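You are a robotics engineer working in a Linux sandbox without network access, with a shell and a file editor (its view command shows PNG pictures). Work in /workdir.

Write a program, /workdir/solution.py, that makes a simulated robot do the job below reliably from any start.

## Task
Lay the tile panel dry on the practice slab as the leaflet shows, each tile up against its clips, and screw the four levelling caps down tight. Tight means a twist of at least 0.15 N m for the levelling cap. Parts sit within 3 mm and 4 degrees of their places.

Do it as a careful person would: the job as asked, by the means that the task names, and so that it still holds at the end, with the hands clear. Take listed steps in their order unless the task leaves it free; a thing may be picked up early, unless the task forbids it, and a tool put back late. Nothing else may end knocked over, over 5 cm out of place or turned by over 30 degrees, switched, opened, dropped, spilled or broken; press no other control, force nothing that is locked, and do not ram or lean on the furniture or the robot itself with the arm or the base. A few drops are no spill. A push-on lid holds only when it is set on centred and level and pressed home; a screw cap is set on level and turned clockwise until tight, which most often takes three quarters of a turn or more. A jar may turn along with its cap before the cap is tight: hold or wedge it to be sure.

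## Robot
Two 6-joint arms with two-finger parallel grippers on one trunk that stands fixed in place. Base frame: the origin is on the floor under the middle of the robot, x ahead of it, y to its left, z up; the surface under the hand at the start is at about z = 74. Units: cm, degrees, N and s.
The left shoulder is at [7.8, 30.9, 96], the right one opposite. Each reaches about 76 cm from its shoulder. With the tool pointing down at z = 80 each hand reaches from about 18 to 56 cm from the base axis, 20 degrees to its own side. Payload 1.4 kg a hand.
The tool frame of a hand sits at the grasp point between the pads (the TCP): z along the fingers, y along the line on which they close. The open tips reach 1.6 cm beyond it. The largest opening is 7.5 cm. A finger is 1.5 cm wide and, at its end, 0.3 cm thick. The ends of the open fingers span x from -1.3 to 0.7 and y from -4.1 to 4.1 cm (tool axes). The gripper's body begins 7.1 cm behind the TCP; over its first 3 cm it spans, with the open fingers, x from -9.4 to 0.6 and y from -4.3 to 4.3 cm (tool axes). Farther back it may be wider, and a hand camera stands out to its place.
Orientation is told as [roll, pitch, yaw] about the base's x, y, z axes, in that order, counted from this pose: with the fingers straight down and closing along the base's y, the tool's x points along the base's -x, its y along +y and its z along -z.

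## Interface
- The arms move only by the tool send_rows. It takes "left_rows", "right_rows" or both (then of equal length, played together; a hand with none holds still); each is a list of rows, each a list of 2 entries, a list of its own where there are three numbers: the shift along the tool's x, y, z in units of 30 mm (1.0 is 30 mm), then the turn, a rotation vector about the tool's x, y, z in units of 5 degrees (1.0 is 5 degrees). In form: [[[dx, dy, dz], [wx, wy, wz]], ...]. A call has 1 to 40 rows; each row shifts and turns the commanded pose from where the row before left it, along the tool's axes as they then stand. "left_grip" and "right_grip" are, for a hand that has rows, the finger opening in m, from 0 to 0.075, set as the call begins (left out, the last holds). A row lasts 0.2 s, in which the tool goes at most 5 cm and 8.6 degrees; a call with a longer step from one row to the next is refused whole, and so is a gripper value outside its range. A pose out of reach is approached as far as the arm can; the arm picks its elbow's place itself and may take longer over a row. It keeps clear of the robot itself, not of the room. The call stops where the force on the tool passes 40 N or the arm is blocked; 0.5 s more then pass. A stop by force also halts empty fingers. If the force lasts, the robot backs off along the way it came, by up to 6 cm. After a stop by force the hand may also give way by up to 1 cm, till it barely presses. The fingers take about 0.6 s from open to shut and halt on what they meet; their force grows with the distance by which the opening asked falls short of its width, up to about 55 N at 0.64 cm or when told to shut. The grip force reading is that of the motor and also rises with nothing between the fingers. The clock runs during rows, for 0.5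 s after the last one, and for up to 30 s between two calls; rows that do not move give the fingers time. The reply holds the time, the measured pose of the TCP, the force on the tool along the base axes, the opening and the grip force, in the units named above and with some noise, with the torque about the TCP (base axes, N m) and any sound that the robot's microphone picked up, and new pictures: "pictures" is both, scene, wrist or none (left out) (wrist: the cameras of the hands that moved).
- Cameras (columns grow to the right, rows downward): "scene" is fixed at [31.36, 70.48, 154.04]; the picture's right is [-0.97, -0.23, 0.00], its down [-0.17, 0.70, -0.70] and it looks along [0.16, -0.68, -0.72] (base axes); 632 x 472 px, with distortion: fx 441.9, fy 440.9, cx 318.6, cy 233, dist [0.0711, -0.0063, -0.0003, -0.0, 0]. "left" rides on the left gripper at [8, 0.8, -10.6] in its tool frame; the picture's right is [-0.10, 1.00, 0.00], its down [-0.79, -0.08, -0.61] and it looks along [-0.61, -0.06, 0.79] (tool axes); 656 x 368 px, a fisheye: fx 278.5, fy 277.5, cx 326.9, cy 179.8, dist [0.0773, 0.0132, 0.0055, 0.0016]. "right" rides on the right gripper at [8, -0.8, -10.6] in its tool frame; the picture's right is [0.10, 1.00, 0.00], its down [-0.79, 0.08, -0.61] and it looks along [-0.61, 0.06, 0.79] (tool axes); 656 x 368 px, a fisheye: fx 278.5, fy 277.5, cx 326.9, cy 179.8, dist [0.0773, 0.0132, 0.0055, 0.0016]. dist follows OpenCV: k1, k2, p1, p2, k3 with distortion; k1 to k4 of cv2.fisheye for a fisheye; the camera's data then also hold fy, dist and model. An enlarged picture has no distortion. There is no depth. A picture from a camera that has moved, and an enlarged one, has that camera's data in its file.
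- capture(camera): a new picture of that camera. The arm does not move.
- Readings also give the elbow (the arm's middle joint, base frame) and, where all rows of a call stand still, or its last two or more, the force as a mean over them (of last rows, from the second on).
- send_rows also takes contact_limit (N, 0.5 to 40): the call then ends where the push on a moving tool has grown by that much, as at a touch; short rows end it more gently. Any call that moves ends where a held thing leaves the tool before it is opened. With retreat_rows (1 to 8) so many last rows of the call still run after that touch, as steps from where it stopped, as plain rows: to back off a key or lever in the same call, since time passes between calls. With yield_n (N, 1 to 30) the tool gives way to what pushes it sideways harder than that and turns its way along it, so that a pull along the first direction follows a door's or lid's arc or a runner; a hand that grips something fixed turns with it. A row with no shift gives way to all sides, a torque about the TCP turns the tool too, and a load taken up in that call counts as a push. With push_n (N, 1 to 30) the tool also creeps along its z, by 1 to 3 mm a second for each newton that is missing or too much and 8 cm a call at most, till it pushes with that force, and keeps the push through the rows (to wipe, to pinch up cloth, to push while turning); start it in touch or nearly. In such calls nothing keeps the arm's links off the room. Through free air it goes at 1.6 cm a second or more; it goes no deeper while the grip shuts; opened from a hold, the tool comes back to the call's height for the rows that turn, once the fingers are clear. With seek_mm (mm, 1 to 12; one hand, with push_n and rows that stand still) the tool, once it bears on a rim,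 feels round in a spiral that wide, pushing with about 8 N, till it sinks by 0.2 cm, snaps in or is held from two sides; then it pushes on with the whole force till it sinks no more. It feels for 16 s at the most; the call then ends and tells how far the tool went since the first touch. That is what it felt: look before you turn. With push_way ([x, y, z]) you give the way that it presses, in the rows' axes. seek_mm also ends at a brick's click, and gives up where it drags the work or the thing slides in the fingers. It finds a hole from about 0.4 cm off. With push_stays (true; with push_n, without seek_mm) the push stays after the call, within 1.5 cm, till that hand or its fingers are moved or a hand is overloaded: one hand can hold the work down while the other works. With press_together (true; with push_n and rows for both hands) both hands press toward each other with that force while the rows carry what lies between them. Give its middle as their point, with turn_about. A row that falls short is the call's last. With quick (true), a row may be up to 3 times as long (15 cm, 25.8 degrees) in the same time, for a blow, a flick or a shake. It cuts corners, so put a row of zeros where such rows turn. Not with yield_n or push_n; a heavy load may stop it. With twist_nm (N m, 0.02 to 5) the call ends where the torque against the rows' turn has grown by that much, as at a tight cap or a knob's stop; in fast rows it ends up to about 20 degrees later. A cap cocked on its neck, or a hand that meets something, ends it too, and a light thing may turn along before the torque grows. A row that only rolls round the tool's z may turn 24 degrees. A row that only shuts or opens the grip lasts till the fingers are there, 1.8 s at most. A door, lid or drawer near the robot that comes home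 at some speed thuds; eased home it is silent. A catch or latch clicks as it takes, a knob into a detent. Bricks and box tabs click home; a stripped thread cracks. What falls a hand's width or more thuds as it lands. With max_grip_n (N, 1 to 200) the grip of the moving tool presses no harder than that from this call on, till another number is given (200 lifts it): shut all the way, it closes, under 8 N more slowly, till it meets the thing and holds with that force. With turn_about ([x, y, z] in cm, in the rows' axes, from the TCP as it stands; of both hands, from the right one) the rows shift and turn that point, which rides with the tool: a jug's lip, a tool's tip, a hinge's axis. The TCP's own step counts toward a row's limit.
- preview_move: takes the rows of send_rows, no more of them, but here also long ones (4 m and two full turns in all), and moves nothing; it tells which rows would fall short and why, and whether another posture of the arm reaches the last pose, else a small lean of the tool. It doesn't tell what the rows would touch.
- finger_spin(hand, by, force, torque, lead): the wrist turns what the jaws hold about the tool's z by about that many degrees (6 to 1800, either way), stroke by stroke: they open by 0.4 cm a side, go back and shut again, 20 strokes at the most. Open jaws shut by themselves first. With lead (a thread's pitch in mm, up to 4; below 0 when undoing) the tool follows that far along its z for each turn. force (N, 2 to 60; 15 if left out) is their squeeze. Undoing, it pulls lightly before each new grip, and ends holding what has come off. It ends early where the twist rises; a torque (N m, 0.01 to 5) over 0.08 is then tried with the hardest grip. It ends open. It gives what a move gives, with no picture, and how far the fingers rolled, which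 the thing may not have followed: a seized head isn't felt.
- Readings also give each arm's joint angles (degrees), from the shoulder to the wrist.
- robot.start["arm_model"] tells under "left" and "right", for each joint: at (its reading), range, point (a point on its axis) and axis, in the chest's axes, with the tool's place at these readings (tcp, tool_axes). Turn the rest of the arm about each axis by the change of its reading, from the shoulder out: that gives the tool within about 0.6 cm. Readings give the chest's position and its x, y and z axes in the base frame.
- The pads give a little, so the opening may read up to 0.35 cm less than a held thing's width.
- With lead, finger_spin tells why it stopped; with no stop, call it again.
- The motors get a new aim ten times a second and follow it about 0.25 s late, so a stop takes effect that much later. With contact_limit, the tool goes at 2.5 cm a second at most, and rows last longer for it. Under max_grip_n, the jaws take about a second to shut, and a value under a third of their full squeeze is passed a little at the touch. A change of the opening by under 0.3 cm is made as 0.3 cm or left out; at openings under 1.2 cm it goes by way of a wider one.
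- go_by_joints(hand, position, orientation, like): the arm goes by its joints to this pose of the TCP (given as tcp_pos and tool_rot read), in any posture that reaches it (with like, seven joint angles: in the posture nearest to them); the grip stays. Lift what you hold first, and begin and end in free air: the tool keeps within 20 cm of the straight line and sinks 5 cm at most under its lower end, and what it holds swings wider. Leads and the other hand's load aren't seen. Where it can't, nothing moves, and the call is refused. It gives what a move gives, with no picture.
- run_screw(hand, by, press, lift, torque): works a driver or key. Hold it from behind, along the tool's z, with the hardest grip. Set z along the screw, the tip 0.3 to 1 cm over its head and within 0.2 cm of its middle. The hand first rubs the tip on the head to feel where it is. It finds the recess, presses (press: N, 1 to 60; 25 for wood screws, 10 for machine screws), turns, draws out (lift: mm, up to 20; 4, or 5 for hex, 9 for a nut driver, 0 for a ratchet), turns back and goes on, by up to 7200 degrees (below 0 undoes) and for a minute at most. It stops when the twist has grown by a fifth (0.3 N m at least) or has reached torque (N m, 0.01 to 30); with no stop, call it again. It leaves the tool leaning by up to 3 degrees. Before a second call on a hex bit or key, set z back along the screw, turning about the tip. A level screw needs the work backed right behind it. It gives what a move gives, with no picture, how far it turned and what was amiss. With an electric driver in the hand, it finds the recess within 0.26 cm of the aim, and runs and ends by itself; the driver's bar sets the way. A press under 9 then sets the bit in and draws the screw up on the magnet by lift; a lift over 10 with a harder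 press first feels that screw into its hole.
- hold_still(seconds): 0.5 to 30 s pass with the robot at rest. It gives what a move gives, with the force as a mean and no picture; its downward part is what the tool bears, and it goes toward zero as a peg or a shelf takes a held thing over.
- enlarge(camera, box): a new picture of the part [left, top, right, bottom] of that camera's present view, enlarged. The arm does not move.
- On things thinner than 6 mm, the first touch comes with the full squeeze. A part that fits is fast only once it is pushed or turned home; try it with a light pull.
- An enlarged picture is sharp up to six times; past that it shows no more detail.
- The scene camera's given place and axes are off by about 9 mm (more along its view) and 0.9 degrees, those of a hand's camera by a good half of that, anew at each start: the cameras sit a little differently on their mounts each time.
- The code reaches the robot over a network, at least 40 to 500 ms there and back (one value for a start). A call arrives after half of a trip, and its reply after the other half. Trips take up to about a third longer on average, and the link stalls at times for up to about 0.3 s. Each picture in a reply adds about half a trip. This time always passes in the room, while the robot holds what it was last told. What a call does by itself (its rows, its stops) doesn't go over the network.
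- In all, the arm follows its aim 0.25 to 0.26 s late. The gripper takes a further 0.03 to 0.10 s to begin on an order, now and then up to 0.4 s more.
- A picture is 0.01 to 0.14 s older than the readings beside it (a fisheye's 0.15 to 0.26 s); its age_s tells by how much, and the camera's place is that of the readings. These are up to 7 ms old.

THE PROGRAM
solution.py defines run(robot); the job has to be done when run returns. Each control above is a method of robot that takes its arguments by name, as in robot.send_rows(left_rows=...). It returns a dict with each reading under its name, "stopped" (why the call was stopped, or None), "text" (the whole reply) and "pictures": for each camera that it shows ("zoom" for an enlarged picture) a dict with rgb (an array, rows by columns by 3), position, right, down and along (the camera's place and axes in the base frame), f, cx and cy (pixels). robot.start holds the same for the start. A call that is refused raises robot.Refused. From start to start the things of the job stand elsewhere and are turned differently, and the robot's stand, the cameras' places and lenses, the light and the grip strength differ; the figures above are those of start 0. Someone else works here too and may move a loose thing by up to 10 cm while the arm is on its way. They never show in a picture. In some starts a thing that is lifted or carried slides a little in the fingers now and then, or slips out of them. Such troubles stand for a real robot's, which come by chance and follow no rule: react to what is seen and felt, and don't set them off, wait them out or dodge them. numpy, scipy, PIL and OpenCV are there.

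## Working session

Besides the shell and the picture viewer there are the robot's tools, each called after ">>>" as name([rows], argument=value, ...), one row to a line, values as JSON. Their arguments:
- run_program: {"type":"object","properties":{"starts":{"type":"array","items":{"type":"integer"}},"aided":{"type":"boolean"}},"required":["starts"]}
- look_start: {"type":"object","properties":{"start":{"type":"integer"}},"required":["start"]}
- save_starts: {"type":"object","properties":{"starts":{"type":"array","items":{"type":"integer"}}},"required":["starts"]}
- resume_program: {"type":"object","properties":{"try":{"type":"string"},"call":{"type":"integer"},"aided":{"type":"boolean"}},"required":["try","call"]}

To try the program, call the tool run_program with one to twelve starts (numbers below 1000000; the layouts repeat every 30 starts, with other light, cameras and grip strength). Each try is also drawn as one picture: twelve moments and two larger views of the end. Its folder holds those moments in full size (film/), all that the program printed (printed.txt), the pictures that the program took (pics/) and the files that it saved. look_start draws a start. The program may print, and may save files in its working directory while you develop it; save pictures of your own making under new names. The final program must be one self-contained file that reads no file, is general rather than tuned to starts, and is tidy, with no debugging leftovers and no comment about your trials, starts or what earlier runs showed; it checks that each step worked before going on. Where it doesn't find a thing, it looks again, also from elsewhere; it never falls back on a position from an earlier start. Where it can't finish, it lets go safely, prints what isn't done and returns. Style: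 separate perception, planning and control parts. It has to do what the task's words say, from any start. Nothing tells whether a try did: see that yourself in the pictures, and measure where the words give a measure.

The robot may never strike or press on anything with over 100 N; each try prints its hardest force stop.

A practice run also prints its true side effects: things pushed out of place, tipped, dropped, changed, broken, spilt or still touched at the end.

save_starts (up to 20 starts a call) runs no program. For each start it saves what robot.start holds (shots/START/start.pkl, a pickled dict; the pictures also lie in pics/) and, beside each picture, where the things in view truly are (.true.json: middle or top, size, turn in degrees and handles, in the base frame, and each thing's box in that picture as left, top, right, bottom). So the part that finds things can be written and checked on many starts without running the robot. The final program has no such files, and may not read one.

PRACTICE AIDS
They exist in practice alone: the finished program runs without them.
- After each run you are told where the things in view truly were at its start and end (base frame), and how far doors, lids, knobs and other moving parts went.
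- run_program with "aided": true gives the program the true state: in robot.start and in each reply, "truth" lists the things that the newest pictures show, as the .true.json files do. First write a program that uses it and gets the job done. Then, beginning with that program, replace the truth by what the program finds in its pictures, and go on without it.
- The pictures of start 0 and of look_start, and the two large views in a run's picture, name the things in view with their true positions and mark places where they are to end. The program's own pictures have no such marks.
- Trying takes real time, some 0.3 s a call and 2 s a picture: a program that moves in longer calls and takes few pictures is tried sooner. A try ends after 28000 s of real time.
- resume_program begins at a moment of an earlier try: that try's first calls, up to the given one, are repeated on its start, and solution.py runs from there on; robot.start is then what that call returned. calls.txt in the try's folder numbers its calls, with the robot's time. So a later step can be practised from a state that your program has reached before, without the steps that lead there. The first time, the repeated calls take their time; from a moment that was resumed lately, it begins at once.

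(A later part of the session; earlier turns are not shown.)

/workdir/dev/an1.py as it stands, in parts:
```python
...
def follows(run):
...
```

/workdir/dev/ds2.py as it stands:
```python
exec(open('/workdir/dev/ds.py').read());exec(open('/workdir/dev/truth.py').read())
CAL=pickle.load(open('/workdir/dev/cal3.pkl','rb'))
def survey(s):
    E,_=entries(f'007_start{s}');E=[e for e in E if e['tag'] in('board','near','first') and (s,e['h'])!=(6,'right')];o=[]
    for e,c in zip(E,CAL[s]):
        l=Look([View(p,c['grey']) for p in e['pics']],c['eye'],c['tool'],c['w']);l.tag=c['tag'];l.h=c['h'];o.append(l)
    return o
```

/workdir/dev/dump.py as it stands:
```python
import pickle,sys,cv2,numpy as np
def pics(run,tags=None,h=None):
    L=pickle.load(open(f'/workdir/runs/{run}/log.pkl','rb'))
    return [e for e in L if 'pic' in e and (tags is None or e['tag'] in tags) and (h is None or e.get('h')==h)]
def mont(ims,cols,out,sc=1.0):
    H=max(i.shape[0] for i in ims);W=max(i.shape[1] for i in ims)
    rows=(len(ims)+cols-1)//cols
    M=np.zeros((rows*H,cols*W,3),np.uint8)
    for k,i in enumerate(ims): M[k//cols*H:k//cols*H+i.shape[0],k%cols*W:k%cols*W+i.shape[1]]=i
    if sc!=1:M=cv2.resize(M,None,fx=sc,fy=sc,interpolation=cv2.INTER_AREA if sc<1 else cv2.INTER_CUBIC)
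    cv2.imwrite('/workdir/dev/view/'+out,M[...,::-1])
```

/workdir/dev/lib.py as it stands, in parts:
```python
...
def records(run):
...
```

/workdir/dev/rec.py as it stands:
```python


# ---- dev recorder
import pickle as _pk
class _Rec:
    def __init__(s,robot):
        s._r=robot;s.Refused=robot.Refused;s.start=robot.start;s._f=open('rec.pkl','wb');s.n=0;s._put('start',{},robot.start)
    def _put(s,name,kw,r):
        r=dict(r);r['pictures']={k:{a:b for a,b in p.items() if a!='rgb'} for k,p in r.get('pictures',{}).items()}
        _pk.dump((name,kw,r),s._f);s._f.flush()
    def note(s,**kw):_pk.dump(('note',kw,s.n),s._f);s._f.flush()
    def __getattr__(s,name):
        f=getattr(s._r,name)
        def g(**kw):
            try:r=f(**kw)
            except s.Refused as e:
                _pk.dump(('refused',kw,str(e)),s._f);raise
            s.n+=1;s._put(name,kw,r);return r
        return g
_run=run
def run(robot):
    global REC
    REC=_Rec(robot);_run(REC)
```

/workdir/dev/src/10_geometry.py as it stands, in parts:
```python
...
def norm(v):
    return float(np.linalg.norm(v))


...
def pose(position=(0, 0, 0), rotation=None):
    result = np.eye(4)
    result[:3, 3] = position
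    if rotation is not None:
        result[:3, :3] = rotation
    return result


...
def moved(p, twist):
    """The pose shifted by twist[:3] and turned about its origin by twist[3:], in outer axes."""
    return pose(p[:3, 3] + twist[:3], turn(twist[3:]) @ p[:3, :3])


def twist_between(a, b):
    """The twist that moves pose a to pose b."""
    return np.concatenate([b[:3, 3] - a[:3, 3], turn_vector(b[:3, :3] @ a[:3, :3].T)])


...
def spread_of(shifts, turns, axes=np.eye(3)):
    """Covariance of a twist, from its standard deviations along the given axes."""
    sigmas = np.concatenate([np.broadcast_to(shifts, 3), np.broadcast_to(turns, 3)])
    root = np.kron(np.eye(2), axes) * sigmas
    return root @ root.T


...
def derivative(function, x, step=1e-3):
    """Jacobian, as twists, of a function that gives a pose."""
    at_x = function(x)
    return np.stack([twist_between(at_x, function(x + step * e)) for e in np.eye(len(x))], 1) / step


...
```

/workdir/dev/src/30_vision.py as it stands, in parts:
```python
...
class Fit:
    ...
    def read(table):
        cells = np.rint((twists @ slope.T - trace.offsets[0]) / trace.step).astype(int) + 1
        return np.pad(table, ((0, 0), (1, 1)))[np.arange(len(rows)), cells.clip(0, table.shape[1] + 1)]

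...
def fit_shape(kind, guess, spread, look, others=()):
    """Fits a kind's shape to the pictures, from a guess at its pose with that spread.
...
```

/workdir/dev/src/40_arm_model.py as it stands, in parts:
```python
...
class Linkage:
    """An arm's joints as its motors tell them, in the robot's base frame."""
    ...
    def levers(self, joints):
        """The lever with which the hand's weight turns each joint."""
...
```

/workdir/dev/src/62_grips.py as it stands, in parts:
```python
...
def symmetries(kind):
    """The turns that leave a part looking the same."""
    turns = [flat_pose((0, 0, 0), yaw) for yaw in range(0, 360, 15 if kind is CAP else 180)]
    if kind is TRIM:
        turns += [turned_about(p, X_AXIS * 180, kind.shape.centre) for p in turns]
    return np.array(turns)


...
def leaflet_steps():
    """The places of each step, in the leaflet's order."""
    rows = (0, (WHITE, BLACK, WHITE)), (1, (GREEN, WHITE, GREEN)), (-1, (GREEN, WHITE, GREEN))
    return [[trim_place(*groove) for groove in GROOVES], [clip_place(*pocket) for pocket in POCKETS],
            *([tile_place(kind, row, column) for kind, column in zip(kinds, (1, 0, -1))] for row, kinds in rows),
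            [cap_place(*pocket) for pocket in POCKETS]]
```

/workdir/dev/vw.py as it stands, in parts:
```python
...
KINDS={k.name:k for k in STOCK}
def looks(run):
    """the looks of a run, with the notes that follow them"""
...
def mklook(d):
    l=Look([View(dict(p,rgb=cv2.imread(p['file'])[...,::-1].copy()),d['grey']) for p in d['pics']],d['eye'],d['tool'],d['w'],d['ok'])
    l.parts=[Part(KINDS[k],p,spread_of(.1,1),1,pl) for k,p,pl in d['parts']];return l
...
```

```bash
cd /workdir; ls runs; cat runs/010*/printed.txt | head -150; cat dev/lib.py; cat dev/vw.py; cat dev/mk.sh; ls dev dev/exp
```

```text
003_start2
004_start2
005_start11
005_start15
005_start2
005_start4
006_start15
006_start3
007_start0
007_start1
007_start10
007_start11
007_start2
007_start3
007_start4
007_start5
007_start6
007_start7
007_start8
007_start9
008_start11
008_start2
008_start4
009_start11
009_start2
009_start4
010_start24
011_start2
011_start24
011_start9
parts 19 []
#45 the edge trim at y = 16: right [  4.7 -34.8   1. ] yaw92 t46 r-0 cost 1.2
   at [ 0.03  0.17  0.13 -0.02 -0.48  0.47]
   width 0.87 1.0
   grip 0.83 0.61 [ 0.1  -0.02  0.03  0.49 -0.61  0.73] True
   grip 0.87 0.61 [-0.05  0.01  0.01 -0.18 -0.46  0.14] True
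  #53 put True [-2.5 15.7  1.8] yaw1 t45 r8 0.0
   hover [-0.38  0.02 -0.04  0.25  0.35  0.26]
   touch [ 0.3   0.    0.27  0.07 -0.47  0.31]
   swept [ 0.44 -0.06  0.23  0.08 -0.2   0.66]
   grip 0.78 0.61 [ 0.08  0.04  0.02 -0.41  0.15 -0.33] True
   seen  [ 0.38  0.04  0.21  0.26 -0.13  1.29]
   final [ 0.34  0.11  0.24  0.22 -0.22  1.  ]
   rest 0.42587330795389144 [ 0.01 -0.44 -0.04  0.35 -0.43 -0.09] sd [0.24 0.03 0.18 1.84 1.47 0.24] True
#67 the edge trim at y = -16: right [  9.  -38.8   1. ] yaw100 t0 r0 cost 0.1
   at [ 0.04  0.16  0.14  0.18 -0.06 -0.09]
   width 0.89 1.0
   grip 0.78 0.50 [-0.02  0.   -0.01  0.07 -0.86  0.29] False
   grip 0.85 0.49 [-0.02  0.    0.02 -0.17 -0.01 -0.13] True
  #75 put True [  0.  -16.3   1.7] yaw0 t-1 r8 0.0
   hover [ 0.11  0.14  0.35  0.15 -0.49  0.23]
   touch [ 0.01  0.05  0.37  0.26  0.15 -0.56]
   swept [ 0.43 -0.03  0.22  1.2   0.35  0.73]
   grip 0.88 0.49 [-0.05 -0.01  0.06 -0.25 -1.25 -0.09] True
   seen  [ 0.37 -0.03  0.16  1.61 -0.79  0.54]
   final [ 0.49 -0.03  0.13  1.05 -1.37 -0.2 ]
   rest 0.6403483622716407 [ 0.1   0.1  -0.04  4.11 -0.87 -0.07] sd [0.19 0.05 0.2  1.62 1.76 0.45] True
#89 the clip at x = 3, y = 5: right [ -3.  -35.2   2. ] yaw-65 t30 r-0 cost 0.2
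   at [-0.19 -0.04 -0.25 -0.34  0.77  0.5 ]
   width 0.17 0.29
   grip 0.73 0.63 [-0.36 -0.01 -0.11  0.2  -0.93 -0.21] False
   grip 0.73 0.63 [-0.01  0.    0.05  0.02  1.11 -0.08] True
  #97 put True [2.4 4.3 2.7] yaw90 t35 r-6 0.0
   hover [ 0.02 -0.06 -0.12 -1.6  -0.29  0.26]
   touch [-0.15 -0.15 -0.12  0.03  0.42 -0.44]
   swept [-0.11  0.1   0.09  1.71 -1.58  1.08]
   grip 0.73 0.63 [-0.   -0.    0.   -0.05 -0.01  0.15] True
   seen  [-0.1   0.13  0.15  1.82 -1.48  1.03]
   rest 0.7966269841269842 [-0.04  0.06  0.07 -0.92  0.31 -0.44] sd [0.01 0.08 0.07 0.45 0.26 0.26] True
#110 the clip at x = 3, y = -5: right [ -2.3 -41.1   2.1] yaw2 t10 r0 cost 0.0
   at [-0.16  0.06 -0.25  0.28  0.5   0.82]
   width 0.23 0.29
   grip 0.73 0.66 [-0.3   0.   -0.1  -0.02 -0.37 -0.15] True
   grip 0.73 0.66 [-0.01  0.    0.02  0.07 -0.12  0.07] True
  #118 put True [ 2.4 -5.9  2.9] yaw90 t16 r-6 0.0
   hover [-0.1   0.13 -0.16  0.19  0.11  0.53]
   touch [ 0.15 -0.14 -0.01 -0.02 -0.28 -0.86]
   swept [ 0.52  0.02  0.05  1.22 -2.75  0.57]
   grip 0.89 0.66 [ 0.11  0.01 -0.22 -0.64  0.72  0.18] True
   seen  [ 0.44 -0.07  0.26  0.62 -2.07  0.55]
   rest 0.8189484126984127 [ 0.44 -0.02  0.2   0.39 -6.21  0.05] sd [0.01 0.06 0.09 0.46 0.35 0.28] True
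#131 the clip at x = -3, y = 5: right [ -0.  -24.6   2.1] yaw88 t20 r0 cost 0.1
   at [-0.1   0.16 -0.24  0.11  0.64 -0.4 ]
   width 0.21 0.29
   grip 0.76 0.66 [-0.02  0.   -0.13  0.15  0.22 -0.09] True
   grip 0.74 0.67 [ 0.03 -0.   -0.05  0.09 -0.04  0.02] True
  #139 put True [-3.   4.6  2.9] yaw90 t26 r-6 0.0
   hover [-0.03  0.05  0.04 -0.19 -0.29 -0.26]
   touch [ 0.1  -0.06 -0.14  0.07  0.1   0.46]
   swept [-0.02  0.1   0.16  2.27 -1.12  0.95]
   grip 0.90 0.69 [ 0.12  0.   -0.29 -0.4  -0.26  0.04] True
   seen  [-0.05 -0.15  0.36  2.53 -0.73  1.13]
   rest 0.6073028673835127 [ 0.04  0.11 -0.05  0.51 -0.58 -0.36] sd [0.02 0.1  0.11 0.62 0.41 0.45] True
#152 the clip at x = -3, y = -5: right [ -2.5 -29.5   2.1] yaw2 t0 r0 cost 0.1
   at [ 0.13  0.04 -0.07  0.27 -0.1   0.78]
   width 0.19 0.29
   grip 0.85 0.70 [-0.01  0.   -0.38 -0.54 -0.21  0.03] True
   grip 0.90 0.72 [ 0.01  0.01  0.35  0.07  1.04 -0.23] True
  #160 put True [-2.4 -5.5  2.7] yaw90 t6 r5 0.0
   hover [-0.16  0.13 -0.25 -1.09  0.09  0.95]
   touch [-0.34 -0.21 -0.   -0.5   0.48 -0.66]
   swept [ 0.14 -0.04  0.09  1.22  0.9   0.8 ]
   grip 0.85 0.72 [-0.01  0.01 -0.03  0.19 -0.94  0.07] True
   seen  [0.02 0.01 0.11 2.17 0.83 0.64]
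   rest 0.8023796373009293 [ 0.02  0.15 -0.13  0.32 -0.49 -0.08] sd [0.02 0.07 0.12 0.55 0.31 0.33] True
#173 the black tile in row 0, column 0: right [-12.8 -32.7   0.8] yaw-0 t20 r-0 cost 0.0
   at [-0.44 -0.06 -0.22 -0.03  1.46  0.63]
   width 4.94 5.0
   grip 0.87 0.80 [-0.3   0.01 -0.15  0.31 -1.74  0.6 ] True
   grip 0.73 0.80 [-0.03  0.    0.   -0.12  0.45 -0.08] True
  #181 put True [ 0.  -0.5  1.6] yaw91 t19 r0 0.0
   hover [-0.3   0.25 -0.68 -1.01  0.22  1.33]
   touch [ 0.   -0.34  0.72 -0.08  0.65 -1.11]
   swept [ 0.08 -0.3   0.75  0.74 -0.34  0.11]
   grip 0.69 0.80 [ 0.01 -0.   -0.01 -0.01  0.1  -0.1 ] True
   seen  [ 0.15 -0.39  0.81  0.63 -0.47  0.19]
   final [ 0.37 -0.44  0.8   0.24 -0.56 -0.68]
   rest 0.5405844155844154 [ 0.32 -0.11 -0.03 -2.51 -1.05 -1.32] sd [0.02 0.07 0.09 0.37 0.64 0.19] True
#196 the white tile in row 0, column 1: left [ 2.  40.1  0.7] yaw2 t0 r0 cost 0.1
   at [ 0.2   0.07  0.03 -0.18 -0.08 -0.39]
   width 4.94 5.0
   grip 0.93 0.76 [ 0.17  0.    0.   -0.28  0.31 -0.25] True
   grip 0.90 0.74 [-0.02  0.01  0.02 -0.17 -0.12 -0.15] True
  #204 put True [ 0.  10.2  1.7] yaw-90 t-0 r-0 0.0
   hover [ -0.13  -0.34  -0.16   0.21 -21.1  177.9 ]
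   touch [ 0.17  0.37  0.04  0.75 -0.06 -0.4 ]
   swept [-0.07 -0.07  0.09  0.98  0.16  0.52]
   grip 0.97 0.53 [-0.   -0.01 -0.01  0.1   0.1   0.17] True
   seen  [-0.07 -0.03  0.07  0.94  0.23  0.35]
   final [ 0.02 -0.07  0.16  0.93 -0.13 -0.04]
   rest 0.9120370370370371 [-0.04 -0.01  0.07  0.53 -0.02 -0.12] sd [0.01 0.04 0.08 0.47 0.63 0.13] True
#221 the white tile in row 0, column -1: left [-11.   32.1   0.9] yaw-0 t20 r0 cost 0.1
   at [-0.23 -0.02 -0.2  -0.2   0.61  0.1 ]
   width 4.92 5.0
   grip 0.95 0.79 [-0.24 -0.01 -0.06 -0.11 -0.54  0.13] True
   grip 0.83 0.80 [-0.03 -0.01  0.06 -0.22 -0.28 -0.06] True
  #229 put True [ 0.  -9.9  1.7] yaw-90 t20 r-0 0.0
   hover [ -0.29  -0.4   -0.75   0.06  21.49 177.77]
STOPPED out of reach
no pick
#242 the white tile in row 0, column -1: right [-18.4 -41.3   0.8] yaw-7 t10 r-0 cost 0.2
   at [-0.21  0.18 -0.33  0.42  0.59 -0.18]
   width 4.94 5.0
   grip 0.91 0.79 [-0.39 -0.01 -0.11  0.35 -1.11 -0.14] True
   grip 0.82 0.79 [ 0.02  0.01 -0.06 -0.02  0.45  0.11] True
  #250 put True [ -0.  -10.8   1.6] yaw90 t8 r0 0.0
   hover [-0.27  0.62 -0.5   0.36 -0.03  0.65]
   touch [ 0.24 -0.02  0.71  0.29 -0.48  0.44]
   swept [ 0.26  0.33  0.73  0.09 -0.54 -0.89]
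   grip 0.83 0.77 [-0.03 -0.   -0.02  0.28 -3.03 -0.02] True
   seen  [ 0.24  0.38  0.76  3.12 -0.83 -0.91]
   final [ 0.39  0.64  1.    3.62 -1.03  0.22]
   rest 0.5513307984790875 [ 0.33 -0.01  0.34  1.82  0.64 -0.48] sd [0.03 0.12 0.1  1.01 2.42 0.19] False
#265 the green tile in row 1, column -1: left [-0.4 32.1  0.9] yaw-0 t46 r-0 cost 2.8
   at [-0.07  0.21 -0.07  0.17 -0.22 -0.  ]
   width 4.9 5.0
   grip 0.76 0.81 [ 0.08 -0.    0.09 -0.06  0.17  0.08] True
   grip 0.63 0.81 [ 0.01 -0.01 -0.03  0.02 -0.11  0.19] True
  #273 put True [ 6.6 -8.3  2.3] yaw-90 t45 r-14 1.3
   hover [ -0.06   0.08  -0.31  41.51  20.77 173.52]
STOPPED stopped in row 40 (left hand): the arm was blocked; the commanded pose is now the measured one
Traceback (most recent call last):
  File "solution.py", line 2010, in run
    h.lower(pk.arm,pu.way)
    ~~~~~~~^^^^^^^^^^^^^^^
  File "solution.py", line 1949, in lower
    arm.glide([above, touch], (0.4, 0.4))
    ~~~~~~~~~^^^^^^^^^^^^^^^^^^^^^^^^^^^^
  File "solution.py", line 1726, in glide
    return self.follow(postures, paces, opening, touching, **options)
           ~~~~~~~~~~~^^^^^^^^^^^^^^^^^^^^^^^^^^^^^^^^^^^^^^^^^^^^^^^
  File "solution.py", line 1711, in follow
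    self.send(commands, opening, **options)
    ~~~~~~~~~^^^^^^^^^^^^^^^^^^^^^^^^^^^^^^
  File "solution.py", line 1682, in send
    raise Stopped(reply["stopped"] or "out of reach")
<run_path>.Stopped: stopped in row 40 (left hand): the arm was blocked; the commanded pose is now the measured one

During handling of the above exception, another exception occurred:

import sys;sys.path.insert(0,"/workdir/dev")
import glob,pickle,time,sys,os
for f in sorted(glob.glob('/workdir/dev/src/*.py')): exec(compile(open(f).read(),f,'exec'))
np.set_printoptions(precision=2,suppress=True,linewidth=170)
from dump import mont
def draw(im,kind,placed,look,view,others=(),col=(0,255,255),sc=1):
    vis=visible_edges(kind.shape,placed,look,others);t=Trace(kind,placed,look,view,vis,2)
    if t.count:
        for p,o in zip(t.pixels,t.outline):cv2.circle(im,tuple(int(round(((x+.5)*sc-.5)*8)) for x in p),8,col if o else (255,0,255),-1,cv2.LINE_AA,3)
def img(view,sc=1):
    im=np.clip(view.image*175,0,255).astype(np.uint8)
    return cv2.resize(im,None,fx=sc,fy=sc,interpolation=cv2.INTER_CUBIC) if sc!=1 else im.copy()
def drawres(im,kind,placed,look,view,others=(),sc=1):
    vis=visible_edges(kind.shape,placed,look,others);t=Trace(kind,placed,look,view,vis,3)
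    if not t.count:return
    o,st=t.matches(np.zeros(t.count),2.2);noise=np.hypot(0.35,0.015*np.linalg.norm(t.gain,axis=1))
    for p,oo,s,n,ol in zip(t.pixels,o,st,noise,t.outline):
        col=((0,255,0) if ol else (0,200,255)) if abs(oo)<2.2*n and s>0.12 else (255,0,0) if s>0.12 else (255,0,255)
        cv2.circle(im,tuple(int(round(((x+.5)*sc-.5)*8)) for x in p),9,col,-1,cv2.LINE_AA,3)
def records(run):
    d=run if run.startswith('/') else '/workdir/runs/'+run;out=[];n=0
    with open(d+'/rec.pkl','rb') as f:
        while True:
            try:e=pickle.load(f)
            except EOFError:break
            if e[0] not in('note','refused'):
                if e[0]!='start':n+=1
                e[2]['_n']=n;e[2]['_d']=d
            out.append(e)
    files={k:iter(sorted(glob.glob(f'{d}/pics/*_{k}.png'),key=lambda f:int(os.path.basename(f).split('_')[0]))) for k in('left','right','scene','zoom')}
    for e in out:
        if e[0] not in('note','refused'):
            for k,p in e[2]['pictures'].items():p['file']=next(files[k],None)
    return out
def with_rgb(r):
    r=dict(r);r['pictures']={k:dict(p,rgb=cv2.imread(p['file'])[...,::-1].copy()) for k,p in r['pictures'].items()};return r
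class End(BaseException):pass
class Replay:
    class Refused(Exception):pass
    def __init__(s,run,stop=None):
        s.L=[e for e in records(run) if e[0]!='note'];s.start=with_rgb(s.L[0][2]);s.i=0;s.n=0;s.stop=stop
    def note(s,**kw):pass
    def __getattr__(s,name):
        def g(**kw):
            s.i+=1
            if s.i>=len(s.L) or (s.stop and s.n>=s.stop):raise End('end')
            e=s.L[s.i]
            if e[0]=='refused':raise s.Refused(e[2])
            if e[0]!=name:raise End(f'diverged at {s.n+1}: {name} vs {e[0]}')
            s.n+=1;return with_rgb(e[2])
        return g
exec(open('/workdir/dev/lib.py').read())
KINDS={k.name:k for k in STOCK}
def looks(run):
    """the looks of a run, with the notes that follow them"""
    R=records(run);o=[];pics=[]
    for e in R:
        if e[0]=='note':
            n=e[1]
            if n.get('tag')=='look':o.append(dict(n,n=e[2],pics=pics[-n['nv']:],notes=[]))
            elif o and e[2]==o[-1]['n']:o[-1]['notes'].append(n)
        elif e[0] not in('refused','start'):pics+=list(e[2]['pictures'].values())
    return o
def mklook(d):
    l=Look([View(dict(p,rgb=cv2.imread(p['file'])[...,::-1].copy()),d['grey']) for p in d['pics']],d['eye'],d['tool'],d['w'],d['ok'])
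    l.parts=[Part(KINDS[k],p,spread_of(.1,1),1,pl) for k,p,pl in d['parts']];return l
def show(run,ns,out,view=-1,cols=3,sc=.6,dots=True):
    L=looks(run);ims=[]
    for n in ns:
        d=min(L,key=lambda d:abs(d['n']-n));l=mklook(d);v=l.views[view];im=img(v)
        for t in d['notes']:
            if 'pose' in t and dots:drawres(im,KINDS[t['kind']],t['pose'],l,v,[p for p in l.parts if norm(p.pose[:3,3]-t['pose'][:3,3])>1.5])
        im=im[::-1,::-1].copy();cv2.putText(im,str(d['n']),(5,25),0,.9,(255,255,0),2);ims.append(im)
    mont(ims,cols,out,sc)
if __name__=='__main__':show(sys.argv[1],list(map(int,sys.argv[3:])),'a.png',-1 if 'z' in sys.argv[2] else 0,3 if 'z' in sys.argv[2] else 2,.66 if 'z' in sys.argv[2] else 1,'n' not in sys.argv[2])
#!/bin/bash
# mk.sh [experiment.py] : builds solution.py with recorder; "final" builds the clean one
cd /workdir/dev
if [ "$1" = final ]; then cat src/*.py | grep -v '# DEV$' > ../solution.py
else cat src/*.py $1 rec.py > ../solution.py; fi
python3 -m py_compile ../solution.py && wc -l ../solution.py
dev:
an1.py
an2.py
an3.py
an4.py
ba.py
base0.py
cal.pkl
cal2.pkl
cal3.pkl
ds.py
ds2.py
dump.py
ed.py
eng0.py
exp
fing.pkl
kin0.py
lib.py
lin.pkl
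mk.sh
mkcal.py
montage.py
rec.py
src
t1.py
t10.py
t11.py
t12.py
t13.py
t14.py
t15.py
t16.py
t17.py
t18.py
t19.py
t2.py
t20.py
t21.py
t3.py
t4.py
t5.py
t6.py
t7.py
t8.py
t9.py
t_cal.py
t_cal2.py
t_kin.py
t_slab.py
tp.py
tri.py
truth.py
view
vw.py

dev/exp:
e1.py
e2.py
e3.py
e4.py
e5.py
e6.py
e7.py
```

View /workdir/start0/pics/000_scene.png

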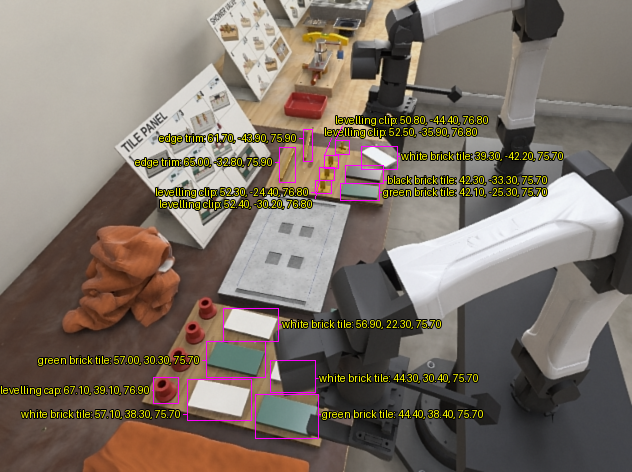

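```bash
cd /workdir/dev; cat an1.py; cat an4.py; cat exp/e7.py; cat rec.py; cat ed.py
```

```text
exec(open('/workdir/dev/lib.py').read())
def follows(run):
    R=records(run);o=[]
    for i,e in enumerate(R):
        if e[0]=='note' and e[1].get('tag')=='follow':
            f=dict(e[1]);f['n']=e[2];f['call']=R[i-1];h=f['hand']
            nx=next((x for x in R[i+1:] if x[0]!='note'),None)
            f['next']=np.delete(nx[2][h+'_joint angles'],2) if nx and nx[0]=='send_rows' and len(nx[1].get(h+'_rows',[]))==1 else None
            f['rows']=len(R[i-1][1].get(h+'_rows',[]));o.append(f)
    return o
if __name__=='__main__':
  for f in follows(sys.argv[1]):
    if int(sys.argv[2])<=f['n']<=int(sys.argv[3]):
        play=np.array((0.22, 0.06, 0.02, 0.05, 0.15, 0.13))
        print(f['n'],f['hand'][0],f['rows'],(f['load'] or '-')[:4],'run',(f['run']*f['dirs']).round(1),'err',f['q']-play*f['slack']-f['goal'],'trail',f['cmd']-f['q'],'creep',None if f['next'] is None else (f['next']-f['q']).round(1))
exec(open('/workdir/dev/lib.py').read())
D={s:[e[1] for e in records(f'011_start{s}') if e[0]=='note' and e[1]['tag']=='tr'] for s in(24,2,9)}
K=Linkage(-1,(0,0,96))
for i,(s,L) in enumerate(D.items()):
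    A={k:np.array([t[k] for t in L]) for k in('q','q1','q2','c','r','d','k','c0')};n=np.array([len(t['sh']) for t in L])
    tr=(A['c']-A['q2']);mv=(A['q2']-A['q'])*A['d'];v=np.array([(t['cm'][-1]-(t['cm'][-3] if len(t['cm'])>2 else t['c0'])) for t in L]);print(s)
    for j in range(6):
        m=mv[:,j]>.1;d=A['d'][:,j]
        X0=np.stack([(A['k']==k)*x for k in range(3) for x in(np.ones(len(d)),d)]+[v[:,j],d*A['r'][:,j]],1)
        r=tr[:,j]-X0@np.linalg.lstsq(X0[m],tr[m,j],rcond=None)[0]
        o=[f'sd {r[m].std():.2f} ac {np.corrcoef(r[1:],r[:-1])[0,1]:.2f}']
        dq=A['q2']-np.array([A['q2'][A['k']==k].mean(0) for k in A['k']])
        for nm,E in(('dirs',A['d']*(np.arange(6)!=j)),('v',v*(np.arange(6)!=j)),('dq',dq),('rev',(A['d']*(A['d']!=np.roll(A['d'],1,0)))[:,j:j+1])):
            X=np.c_[X0,E];b=np.linalg.lstsq(X[m],tr[m,j],rcond=None)[0];o.append(f'{nm} {(tr[:,j]-X@b)[m].std():.2f} {b[8:] if (tr[:,j]-X@b)[m].std()<.85*r[m].std() else ""}')
        print(' J',j+1,*o,sep=' | ')


def run(robot):
    rng=np.random.default_rng(int(abs(robot.start['left_tcp_pos'][0])*100))
    a=Arm(robot,'right' if rng.random()<.6 else 'left');g=a.side
    for k,(P,R) in enumerate((((46,14*g,90),(-80*g,10)),((56,16*g,90),(-20*g,30)),((38,24*g,90),(0,5)))):
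        q0=a.linkage.joints(pose(P,tool_rotation(*R)));a.follow(np.linspace(a.posture,q0,8)[1:],3)
        for i in range(55):
            r=np.exp(rng.uniform(np.log(.2),np.log(5),6));d=np.where(rng.random(6)<.5+np.clip((q0-a.joints)/(8,4,4,8,8,8),-.5,.5),1,-1)
            n=int(rng.choice([1,2,4,8]));sh=eased(n) if rng.random()<.5 else np.arange(1,n+1)/n
            q=a.joints.copy();c0=a.command;lead=a.lead(d)
            cm=[q+lead]*(n>1)+[q+lead+d*r*s for s in sh]
            a.send(cm);q1=a.joints.copy();a.send([a.command]);q2=a.joints.copy();q3=None
            if i%4==0:a._take(robot.hold_still(seconds=2));q3=a.joints.copy()
            REC.note(tag='tr',k=k,hand=a.hand,q=q,c0=c0,r=r,d=d,sh=sh,cm=np.array(cm),q1=q1,q2=q2,q3=q3,c=a.command)


# ---- dev recorder
import pickle as _pk
class _Rec:
    def __init__(s,robot):
        s._r=robot;s.Refused=robot.Refused;s.start=robot.start;s._f=open('rec.pkl','wb');s.n=0;s._put('start',{},robot.start)
    def _put(s,name,kw,r):
        r=dict(r);r['pictures']={k:{a:b for a,b in p.items() if a!='rgb'} for k,p in r.get('pictures',{}).items()}
        _pk.dump((name,kw,r),s._f);s._f.flush()
    def note(s,**kw):_pk.dump(('note',kw,s.n),s._f);s._f.flush()
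    def __getattr__(s,name):
        f=getattr(s._r,name)
        def g(**kw):
            try:r=f(**kw)
            except s.Refused as e:
                _pk.dump(('refused',kw,str(e)),s._f);raise
            s.n+=1;s._put(name,kw,r);return r
        return g
_run=run
def run(robot):
    global REC
    REC=_Rec(robot);_run(REC)
def sub(f,a,b,c=1):
    f='/workdir/dev/src/'+f;s=open(f).read();assert a in s,(f,a);open(f,'w').write(s.replace(a,b,c))
def between(f,a,b,new):
    f='/workdir/dev/src/'+f;s=open(f).read();i=s.index(a);j=s.index(b,i+1) if b else len(s);open(f,'w').write(s[:i]+new+s[j:])
```

```bash
cd /workdir/dev; cat > an5.py <<'E'
exec(open('/workdir/dev/lib.py').read())
for s in (24,2,9):
    R=records(f'011_start{s}');X=[];T=[]
    for i,e in enumerate(R):
        if e[0]=='note' and e[1]['tag']=='tr':
            t=e[1];h=t['hand'];r=R[i-1][2];K=Linkage(1 if h=='left' else -1,(0,0,96))
            J=derivative(K.tool,t['q2']);J[:3]*=1/100*180/np.pi
            w=np.r_[r[h+'_contact_force'],r[h+'_moment']]
            X.append(t['c']-t['q2']);T.append(J.T@w)
    X=np.array(X);T=np.array(T)
    print(s,h,[ (round(float(np.polyfit(X[:,j],T[:,j],1)[0]),3),round(float(np.polyfit(X[:,j],T[:,j],1)[1]),2),round(float(np.std(T[:,j]-np.polyval(np.polyfit(X[:,j],T[:,j],1),X[:,j]))),2)) for j in range(6)])
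E
python3 an5.py
```

```text
24 right [(-0.701, 0.07, 0.25), (-0.059, -0.03, 1.0), (-1.458, -0.13, 1.13), (0.214, -0.13, 1.39), (-0.076, 0.01, 0.13), (-0.113, -0.02, 0.15)]
2 right [(-0.606, -0.02, 0.25), (-0.032, 0.21, 1.03), (-1.715, -0.57, 1.0), (0.217, -0.02, 1.44), (-0.095, -0.01, 0.13), (-0.113, 0.0, 0.15)]
9 right [(-0.633, 0.09, 0.23), (-0.153, 0.29, 0.93), (-1.326, -0.71, 1.05), (-0.129, 0.27, 1.26), (-0.089, 0.03, 0.14), (-0.09, 0.01, 0.13)]
```

```bash
cd /workdir/dev; cat >> an5.py <<'E'
    A=np.c_[X,np.ones(len(X))];B=np.linalg.lstsq(A,T,rcond=None)[0];print(B.T,(T-A@B).std(0))
E
python3 an5.py | tail -22; python3 - <<'E'
exec(open('/workdir/dev/lib.py').read())
R=records('011_start9')
e=[x for x in R if x[0]=='send_rows'][20];print(e[2]['text']);
E
```

```text
24 right [(-0.701, 0.07, 0.25), (-0.059, -0.03, 1.0), (-1.458, -0.13, 1.13), (0.214, -0.13, 1.39), (-0.076, 0.01, 0.13), (-0.113, -0.02, 0.15)]
[[-0.69  0.01 -0.03 -0.04 -0.01 -0.01  0.06]
 [ 0.11 -0.09 -0.89 -0.06  0.12 -0.04 -0.03]
 [ 0.1   0.59 -1.44 -0.18  0.18 -0.04 -0.05]
 [ 0.1   0.66 -0.87 -0.19  0.12 -0.04 -0.07]
 [ 0.26 -0.01  0.02  0.02 -0.09  0.04 -0.02]
 [-0.01  0.05 -0.05 -0.02  0.02 -0.11 -0.01]] [0.24 0.45 0.73 0.52 0.1  0.12]
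2 right [(-0.606, -0.02, 0.25), (-0.032, 0.21, 1.03), (-1.715, -0.57, 1.0), (0.217, -0.02, 1.44), (-0.095, -0.01, 0.13), (-0.113, 0.0, 0.15)]
[[-0.61  0.02  0.01  0.03  0.02  0.03 -0.01]
 [ 0.12 -0.12 -0.99  0.02  0.05 -0.06 -0.19]
 [ 0.27  0.57 -1.61 -0.06  0.12 -0.04 -0.4 ]
 [ 0.18  0.64 -0.98 -0.09  0.09 -0.02 -0.26]
 [ 0.25 -0.01 -0.   -0.02 -0.11  0.02 -0.  ]
 [-0.05  0.04 -0.05  0.    0.03 -0.09 -0.01]] [0.24 0.38 0.58 0.42 0.1  0.12]
9 right [(-0.633, 0.09, 0.23), (-0.153, 0.29, 0.93), (-1.326, -0.71, 1.05), (-0.129, 0.27, 1.26), (-0.089, 0.03, 0.14), (-0.09, 0.01, 0.13)]
[[-0.64  0.01 -0.03 -0.04  0.07 -0.01  0.08]
 [-0.03 -0.16 -0.86 -0.16  0.1  -0.1  -0.31]
 [-0.11  0.49 -1.35 -0.4   0.18 -0.17 -0.62]
 [-0.09  0.58 -0.83 -0.35  0.13 -0.1  -0.41]
 [ 0.26 -0.    0.02  0.02 -0.11  0.03 -0.03]
 [-0.06  0.04 -0.04 -0.03  0.01 -0.09 -0.01]] [0.22 0.43 0.72 0.5  0.09 0.11]
time: 33.7
left_tcp_pos: [30.35, 38.73, 95.8]
left_tool_rot: [0.3, 1.2, 0.6]
left_contact_force: [0.5, -0.7, 0.3]
left_mean force: [-0.33, -0.31, -0.04]
left_moment: [0.01, 0.01, -0.02]
left_grip_width: 7.5
left_grasp_force: 0.1
left_joint angles: [-16.6, 7.4, 0.0, 101.9, 71.8, 90.7, -16.0]
left_elbow: [11.22, 31.5, 122.19]
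right_tcp_pos: [46.24, -12.83, 92.49]
right_tool_rot: [-2.3, -11.3, 85.0]
right_contact_force: [6.1, 2.3, -0.1]
right_mean force: [6.51, 2.02, 0.24]
right_moment: [0.04, 0.09, -0.04]
right_grip_width: 7.5
right_grasp_force: 0.0
right_joint angles: [24.7, 35.9, 0.0, 68.8, 67.6, 81.4, -59.4]
right_elbow: [21.9, -22.7, 117.4]
right joints allow a turn about the tool's z of: [180.0, -50.0]
chest position: [-0.0, 0.01, 95.98]
chest axes: [[1.0, 0.0, 0.0], [0.0, 1.0, 0.0], [0.0, 0.0, 1.0]]
```

```bash
cd /workdir/dev; cat > an6.py <<'E'
exec(open('/workdir/dev/an1.py').read().split("if __name__")[0])
sets={}
for s in (24,2,9):
    L=[e[1] for e in records(f'011_start{s}') if e[0]=='note' and e[1]['tag']=='tr']
    sets[f'11_{s}']=[(t['hand'],t['q2'],t['d']*((t['q2']-t['q'])*t['d']>.3),t['c']-t['q2'],0,(t['cm'][-1]-(t['cm'][-3] if len(t['cm'])>2 else t['c0']))) for t in L]
F=[f for f in follows('010_start24') if f['next'] is not None and f['n']<200]
for h in('left','right'):
    sets['10_'+h]=[(h,f['next'],f['dirs']*(f['run']>1),f['cmd']-f['next'],f['load']=='tile',np.zeros(6)) for f in F if f['hand']==h and (f['rows']>9)]
for k,S in sets.items():
    print(k,len(S));K=Linkage(1 if S[0][0]=='left' else -1,(0,0,96))
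    lv=np.array([K.levers(s[1]) for s in S])/10;d=np.array([s[2] for s in S]);tr=np.array([s[3] for s in S]);v=np.array([s[5] for s in S]);ld=np.array([s[4] for s in S])
    for j in range(6):
        m=(d[:,j]!=0)&(ld==0)
        g=lv[:,j] if j in(1,2) else np.abs(lv[:,j])
        X=np.stack([np.ones(len(S)),d[:,j],lv[:,j],d[:,j]*g,v[:,j]],1)
        b=np.linalg.solve(X[m].T@X[m]+np.diag([0,0,.3,.3,.1]),X[m].T@tr[m,j]);print('  J',j+1,b,'sd',(tr[m,j]-X[m]@b).std().round(2),m.sum(),'lv',lv[:,j].min().round(1),lv[:,j].max().round(1), 'load',((tr[:,j]-X@b)[(d[:,j]!=0)&(ld>0)]))
E
python3 an6.py
```

```text
11_24 165
  J 1 [ 0.1   0.37  0.    0.   -0.07] sd 0.12 160 lv 0.0 0.0 load []
  J 2 [-0.19  1.44 -0.2   0.31 -0.05] sd 0.23 162 lv -0.8 1.0 load []
  J 3 [-0.29  0.97  0.43 -0.22  0.  ] sd 0.33 140 lv -0.2 0.9 load []
  J 4 [-0.03  0.84 -0.18  0.3   0.  ] sd 0.25 135 lv -0.1 0.8 load []
  J 5 [ 0.05  0.73  0.37 -0.06  0.02] sd 0.11 152 lv -0.2 0.1 load []
  J 6 [0.07 0.57 0.   0.   0.01] sd 0.15 164 lv 0.0 0.0 load []
11_2 165
  J 1 [-0.02  0.42  0.    0.   -0.08] sd 0.09 164 lv 0.0 0.0 load []
  J 2 [-0.12  1.46 -0.05  0.29 -0.06] sd 0.18 164 lv -0.8 1.0 load []
  J 3 [-0.36  0.9  -0.12 -0.07  0.02] sd 0.23 138 lv -0.1 0.9 load []
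  J 4 [0.09 0.68 0.15 0.15 0.04] sd 0.18 151 lv -0.1 0.8 load []
  J 5 [-0.1   0.69  0.16  0.07  0.02] sd 0.13 151 lv -0.2 0.1 load []
  J 6 [-0.05  0.7   0.    0.    0.03] sd 0.13 156 lv 0.0 0.0 load []
11_9 165
  J 1 [ 0.11  0.42  0.    0.   -0.09] sd 0.15 154 lv 0.0 0.0 load []
  J 2 [ 0.04  1.42 -0.01  0.23 -0.04] sd 0.26 159 lv -0.8 1.0 load []
  J 3 [-0.67  0.77 -0.19  0.03  0.01] sd 0.41 137 lv -0.2 0.9 load []
  J 4 [0.31 0.64 0.09 0.17 0.02] sd 0.3 142 lv -0.1 0.9 load []
  J 5 [ 0.    0.63  0.3  -0.07  0.01] sd 0.13 158 lv -0.1 0.1 load []
  J 6 [0.18 0.62 0.   0.   0.03] sd 0.16 148 lv 0.0 0.0 load []
10_left 6
  J 1 [-0.14  0.35  0.    0.    0.  ] sd 0.14 5 lv 0.0 0.0 load []
  J 2 [-0.18  1.61 -0.16 -0.18  0.  ] sd 0.12 5 lv -0.4 0.5 load []
  J 3 [-0.26  1.19 -0.2  -0.41  0.  ] sd 0.32 6 lv -0.1 0.4 load []
  J 4 [-0.07  0.64  0.03 -0.03  0.  ] sd 0.19 6 lv 0.1 0.7 load []
  J 5 [-0.08  0.74  0.04  0.04  0.  ] sd 0.08 5 lv -0.0 0.2 load []
  J 6 [-0.14  0.65  0.    0.    0.  ] sd 0.05 5 lv 0.0 0.0 load []
10_right 25
  J 1 [-0.01  0.28  0.    0.    0.  ] sd 0.08 17 lv 0.0 0.0 load [-0.22]
  J 2 [-0.23  1.51 -0.12  0.28  0.  ] sd 0.2 23 lv -1.4 1.5 load [-0.67]
  J 3 [-0.11  0.92 -0.12  0.41  0.  ] sd 0.33 24 lv -0.7 0.7 load [0.34]
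  J 4 [ 0.02  0.89 -0.32 -0.03  0.  ] sd 0.31 24 lv -0.4 0.7 load []
  J 5 [-0.07  0.81  0.55  0.06  0.  ] sd 0.16 17 lv -0.5 0.3 load [-0.1]
  J 6 [-0.03  0.69  0.    0.    0.  ] sd 0.13 18 lv 0.0 0.0 load [0.34]
```

```bash
cd /workdir/dev; cp -r src /tmp/src_v1; cat truth.py; cat t21.py | head -40; cat > t22.py <<'E'
exec(open('/workdir/dev/vw.py').read().split("if __name__")[0])
L=looks('010_start24')
def err(p,kind,ref):
    return min((twist_between(ref,p@s) for s in symmetries(kind)),key=lambda t:norm(t[3:]))
places=[p for s in leaflet_steps() for p in s]
rng=np.random.default_rng(1)
for d in L:
    for t in d['notes']:
        if t['tag']=='rest' and d['n']<222:
            l=mklook(d);kind=KINDS[t['kind']];ref=min((p.pose for p in places if p.kind is kind),key=lambda p:norm(p[:3,3]-t['pose'][:3,3]))
            others=[p for p in l.parts if norm(p.pose[:3,3]-ref[:3,3])>1.5]
            print(d['n'],kind.name)
            for k in range(3):
                g=moved(ref,rng.standard_normal(6)*(.12,.12,.12,1.2,1.2,1.2)*(k>0));t0=time.time()
                f=fit_shape(kind,g,spread_of(.25,2.5),l,others)
                print('   ',f'{f.agreement:.2f} {f.seen:.2f}',err(f.pose,kind,ref),'sd',np.sqrt(np.diag(f.spread)),round(time.time()-t0,2))
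E
python3 t22.py
```

```text
import json
KN={'black brick tile':BLACK,'white brick tile':WHITE,'green brick tile':GREEN,'levelling clip':CLIP,'edge trim':TRIM,'levelling cap':CAP}
def things(s):return json.load(open(glob.glob(f'/workdir/shots/{s%30}/pics/*scene.true.json')[0]))['things']
def slab_at(s):
    c=[t for t in things(s) if 'cap' in t['name']][0]['centre'];return np.array([c[0]-12,c[1]-41,76.2])
def true_parts(s):
    S=slab_at(s);o=[]
    for t in things(s):
        k=KN[t['name']];h={'tile':1.0,'clip':3.2,'trim':1.3,'cap':3.4}[k.sort]
        p=Part(k,flat_pose(np.array(t['centre'])-S-UP*h/2,t['yaw']+90));p.tilt=t['tilt'];p.t=t;o.append(p)
    return o
exec(open('ds2.py').read())
ims=[]
for s in(2,5):
    l=[l for l in survey(s) if l.tag=='first'][0];t=TopView(l,(-30,-50),(40,50),-2.2,.15);im=np.clip(t.colours*175*t.seen[...,None],0,255).astype(np.uint8)
    for x in range(-30,40,10):cv2.line(im,(0,int((x+30)/.15)),(30,int((x+30)/.15)),(0,255,255));cv2.putText(im,str(x),(32,int((x+30)/.15)),0,.4,(0,255,255))
    cv2.line(im,(0,int(45/.15)),(700,int(45/.15)),(255,0,255))
    ims.append(im)
mont(ims,2,'a.png')
64 edge trim
    0.52 0.79 [ 0.01 -0.44 -0.04  0.35 -0.43 -0.09] sd [0.24 0.03 0.18 1.84 1.47 0.24] 0.04
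    0.52 0.79 [-0.05 -0.45 -0.01  0.78 -0.36 -0.07] sd [0.24 0.03 0.18 1.84 1.46 0.24] 0.02
    0.51 0.79 [-0.07 -0.44 -0.06  1.08 -0.79 -0.12] sd [0.24 0.03 0.19 1.88 1.49 0.25] 0.02
86 edge trim
    0.71 0.90 [ 0.1   0.1  -0.04  4.11 -0.87 -0.07] sd [0.19 0.05 0.2  1.62 1.76 0.45] 0.02
    0.67 0.89 [-0.25  0.09 -0.02  3.72 -0.17  0.08] sd [0.22 0.05 0.22 1.64 1.83 0.46] 0.02
    0.72 0.91 [ 0.27  0.13 -0.08  5.32  0.41  0.21] sd [0.12 0.05 0.19 1.56 1.51 0.38] 0.02
107 levelling clip
    0.80 1.00 [-0.04  0.06  0.07 -0.92  0.31 -0.44] sd [0.01 0.08 0.07 0.45 0.26 0.26] 0.03
    0.80 1.00 [-0.04  0.04  0.08 -0.89  0.34 -0.45] sd [0.01 0.08 0.07 0.45 0.26 0.26] 0.03
    0.78 1.00 [-0.04  0.07  0.06 -0.95  0.37 -0.45] sd [0.01 0.08 0.07 0.45 0.27 0.27] 0.03
128 levelling clip
    0.82 1.00 [ 0.44 -0.02  0.2   0.39 -6.21  0.05] sd [0.01 0.06 0.09 0.46 0.35 0.28] 0.03
    0.83 1.00 [ 0.44 -0.01  0.19  0.19 -6.19  0.03] sd [0.01 0.06 0.09 0.49 0.35 0.28] 0.03
    0.83 1.00 [ 0.45  0.02  0.15  0.49 -6.21  0.05] sd [0.01 0.06 0.09 0.45 0.3  0.28] 0.03
149 levelling clip
    0.61 1.00 [ 0.04  0.11 -0.05  0.51 -0.58 -0.36] sd [0.02 0.1  0.11 0.62 0.41 0.45] 0.03
    0.59 1.00 [ 0.07  0.09 -0.03  0.43 -1.37 -1.23] sd [0.02 0.1  0.11 0.63 0.4  0.48] 0.03
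    0.59 1.00 [ 0.05  0.18 -0.12  0.81 -0.58 -0.57] sd [0.02 0.1  0.11 0.62 0.43 0.46] 0.03
170 levelling clip
    0.80 1.00 [ 0.02  0.15 -0.13  0.32 -0.49 -0.08] sd [0.02 0.07 0.12 0.55 0.31 0.33] 0.03
    0.81 1.00 [ 0.01  0.19 -0.2   0.54 -0.56 -0.1 ] sd [0.02 0.07 0.12 0.6  0.32 0.32] 0.03
    0.80 1.00 [ 0.02  0.14 -0.11  0.27 -0.53 -0.13] sd [0.02 0.07 0.12 0.55 0.32 0.33] 0.03
192 black tile
    0.54 0.88 [ 0.32 -0.11 -0.03 -2.51 -1.05 -1.32] sd [0.02 0.07 0.09 0.37 0.64 0.19] 0.02
    0.55 0.86 [ 0.29 -0.04 -0.11 -2.07 -1.46 -1.44] sd [0.02 0.07 0.09 0.38 0.64 0.19] 0.02
    0.42 0.88 [ 0.32 -0.13 -0.08 -1.45  3.3  -1.98] sd [0.02 0.08 0.11 0.53 1.07 0.26] 0.02
218 white tile
    0.91 0.80 [-0.04 -0.01  0.07  0.53 -0.02 -0.12] sd [0.01 0.04 0.08 0.47 0.63 0.13] 0.02
    0.91 0.80 [-0.04 -0.01  0.07  0.47 -0.05 -0.14] sd [0.01 0.04 0.08 0.46 0.63 0.13] 0.02
    0.91 0.80 [-0.04 -0.    0.05  0.66 -0.06 -0.12] sd [0.01 0.03 0.08 0.46 0.63 0.13] 0.02
```

```bash
cd /workdir/dev; python3 vw.py 010_start24 z 64 86 107 149 170 192 94 157 178
```

```text
(no output)
```

View /workdir/dev/view/a.png

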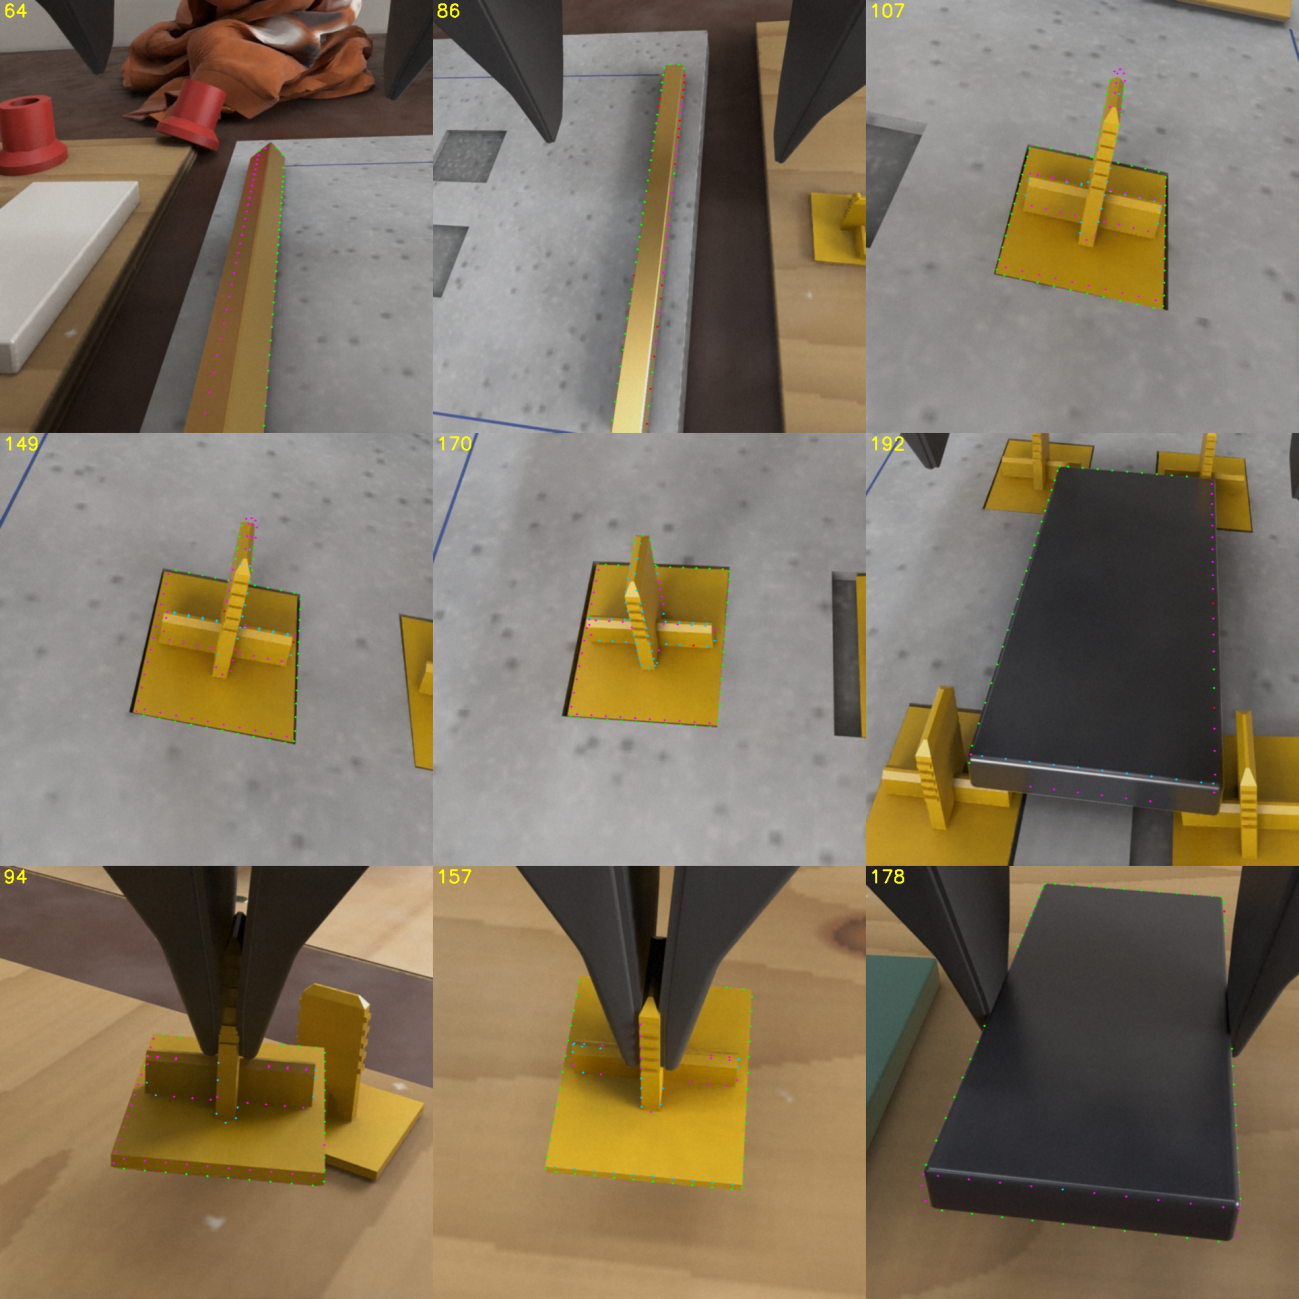

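```bash
cd /workdir/dev; python3 vw.py 010_start24 wn 57 64 97 139; sed -n 50,66p ../runs/010_start24/calls.txt | cut -c1-200
```

```text
50 113.8 s enlarge
51 119.3 s send_rows
52 120.4 s send_rows
53 120.9 s enlarge
54 123.7 s send_rows
55 126.3 s send_rows
56 127.4 s send_rows
57 127.8 s enlarge
58 130.4 s send_rows
59 131.4 s send_rows
60 133.0 s send_rows
61 135.6 s send_rows
62 137.0 s send_rows
63 138.0 s send_rows
64 138.5 s enlarge
65 143.7 s send_rows
66 144.8 s send_rows
```

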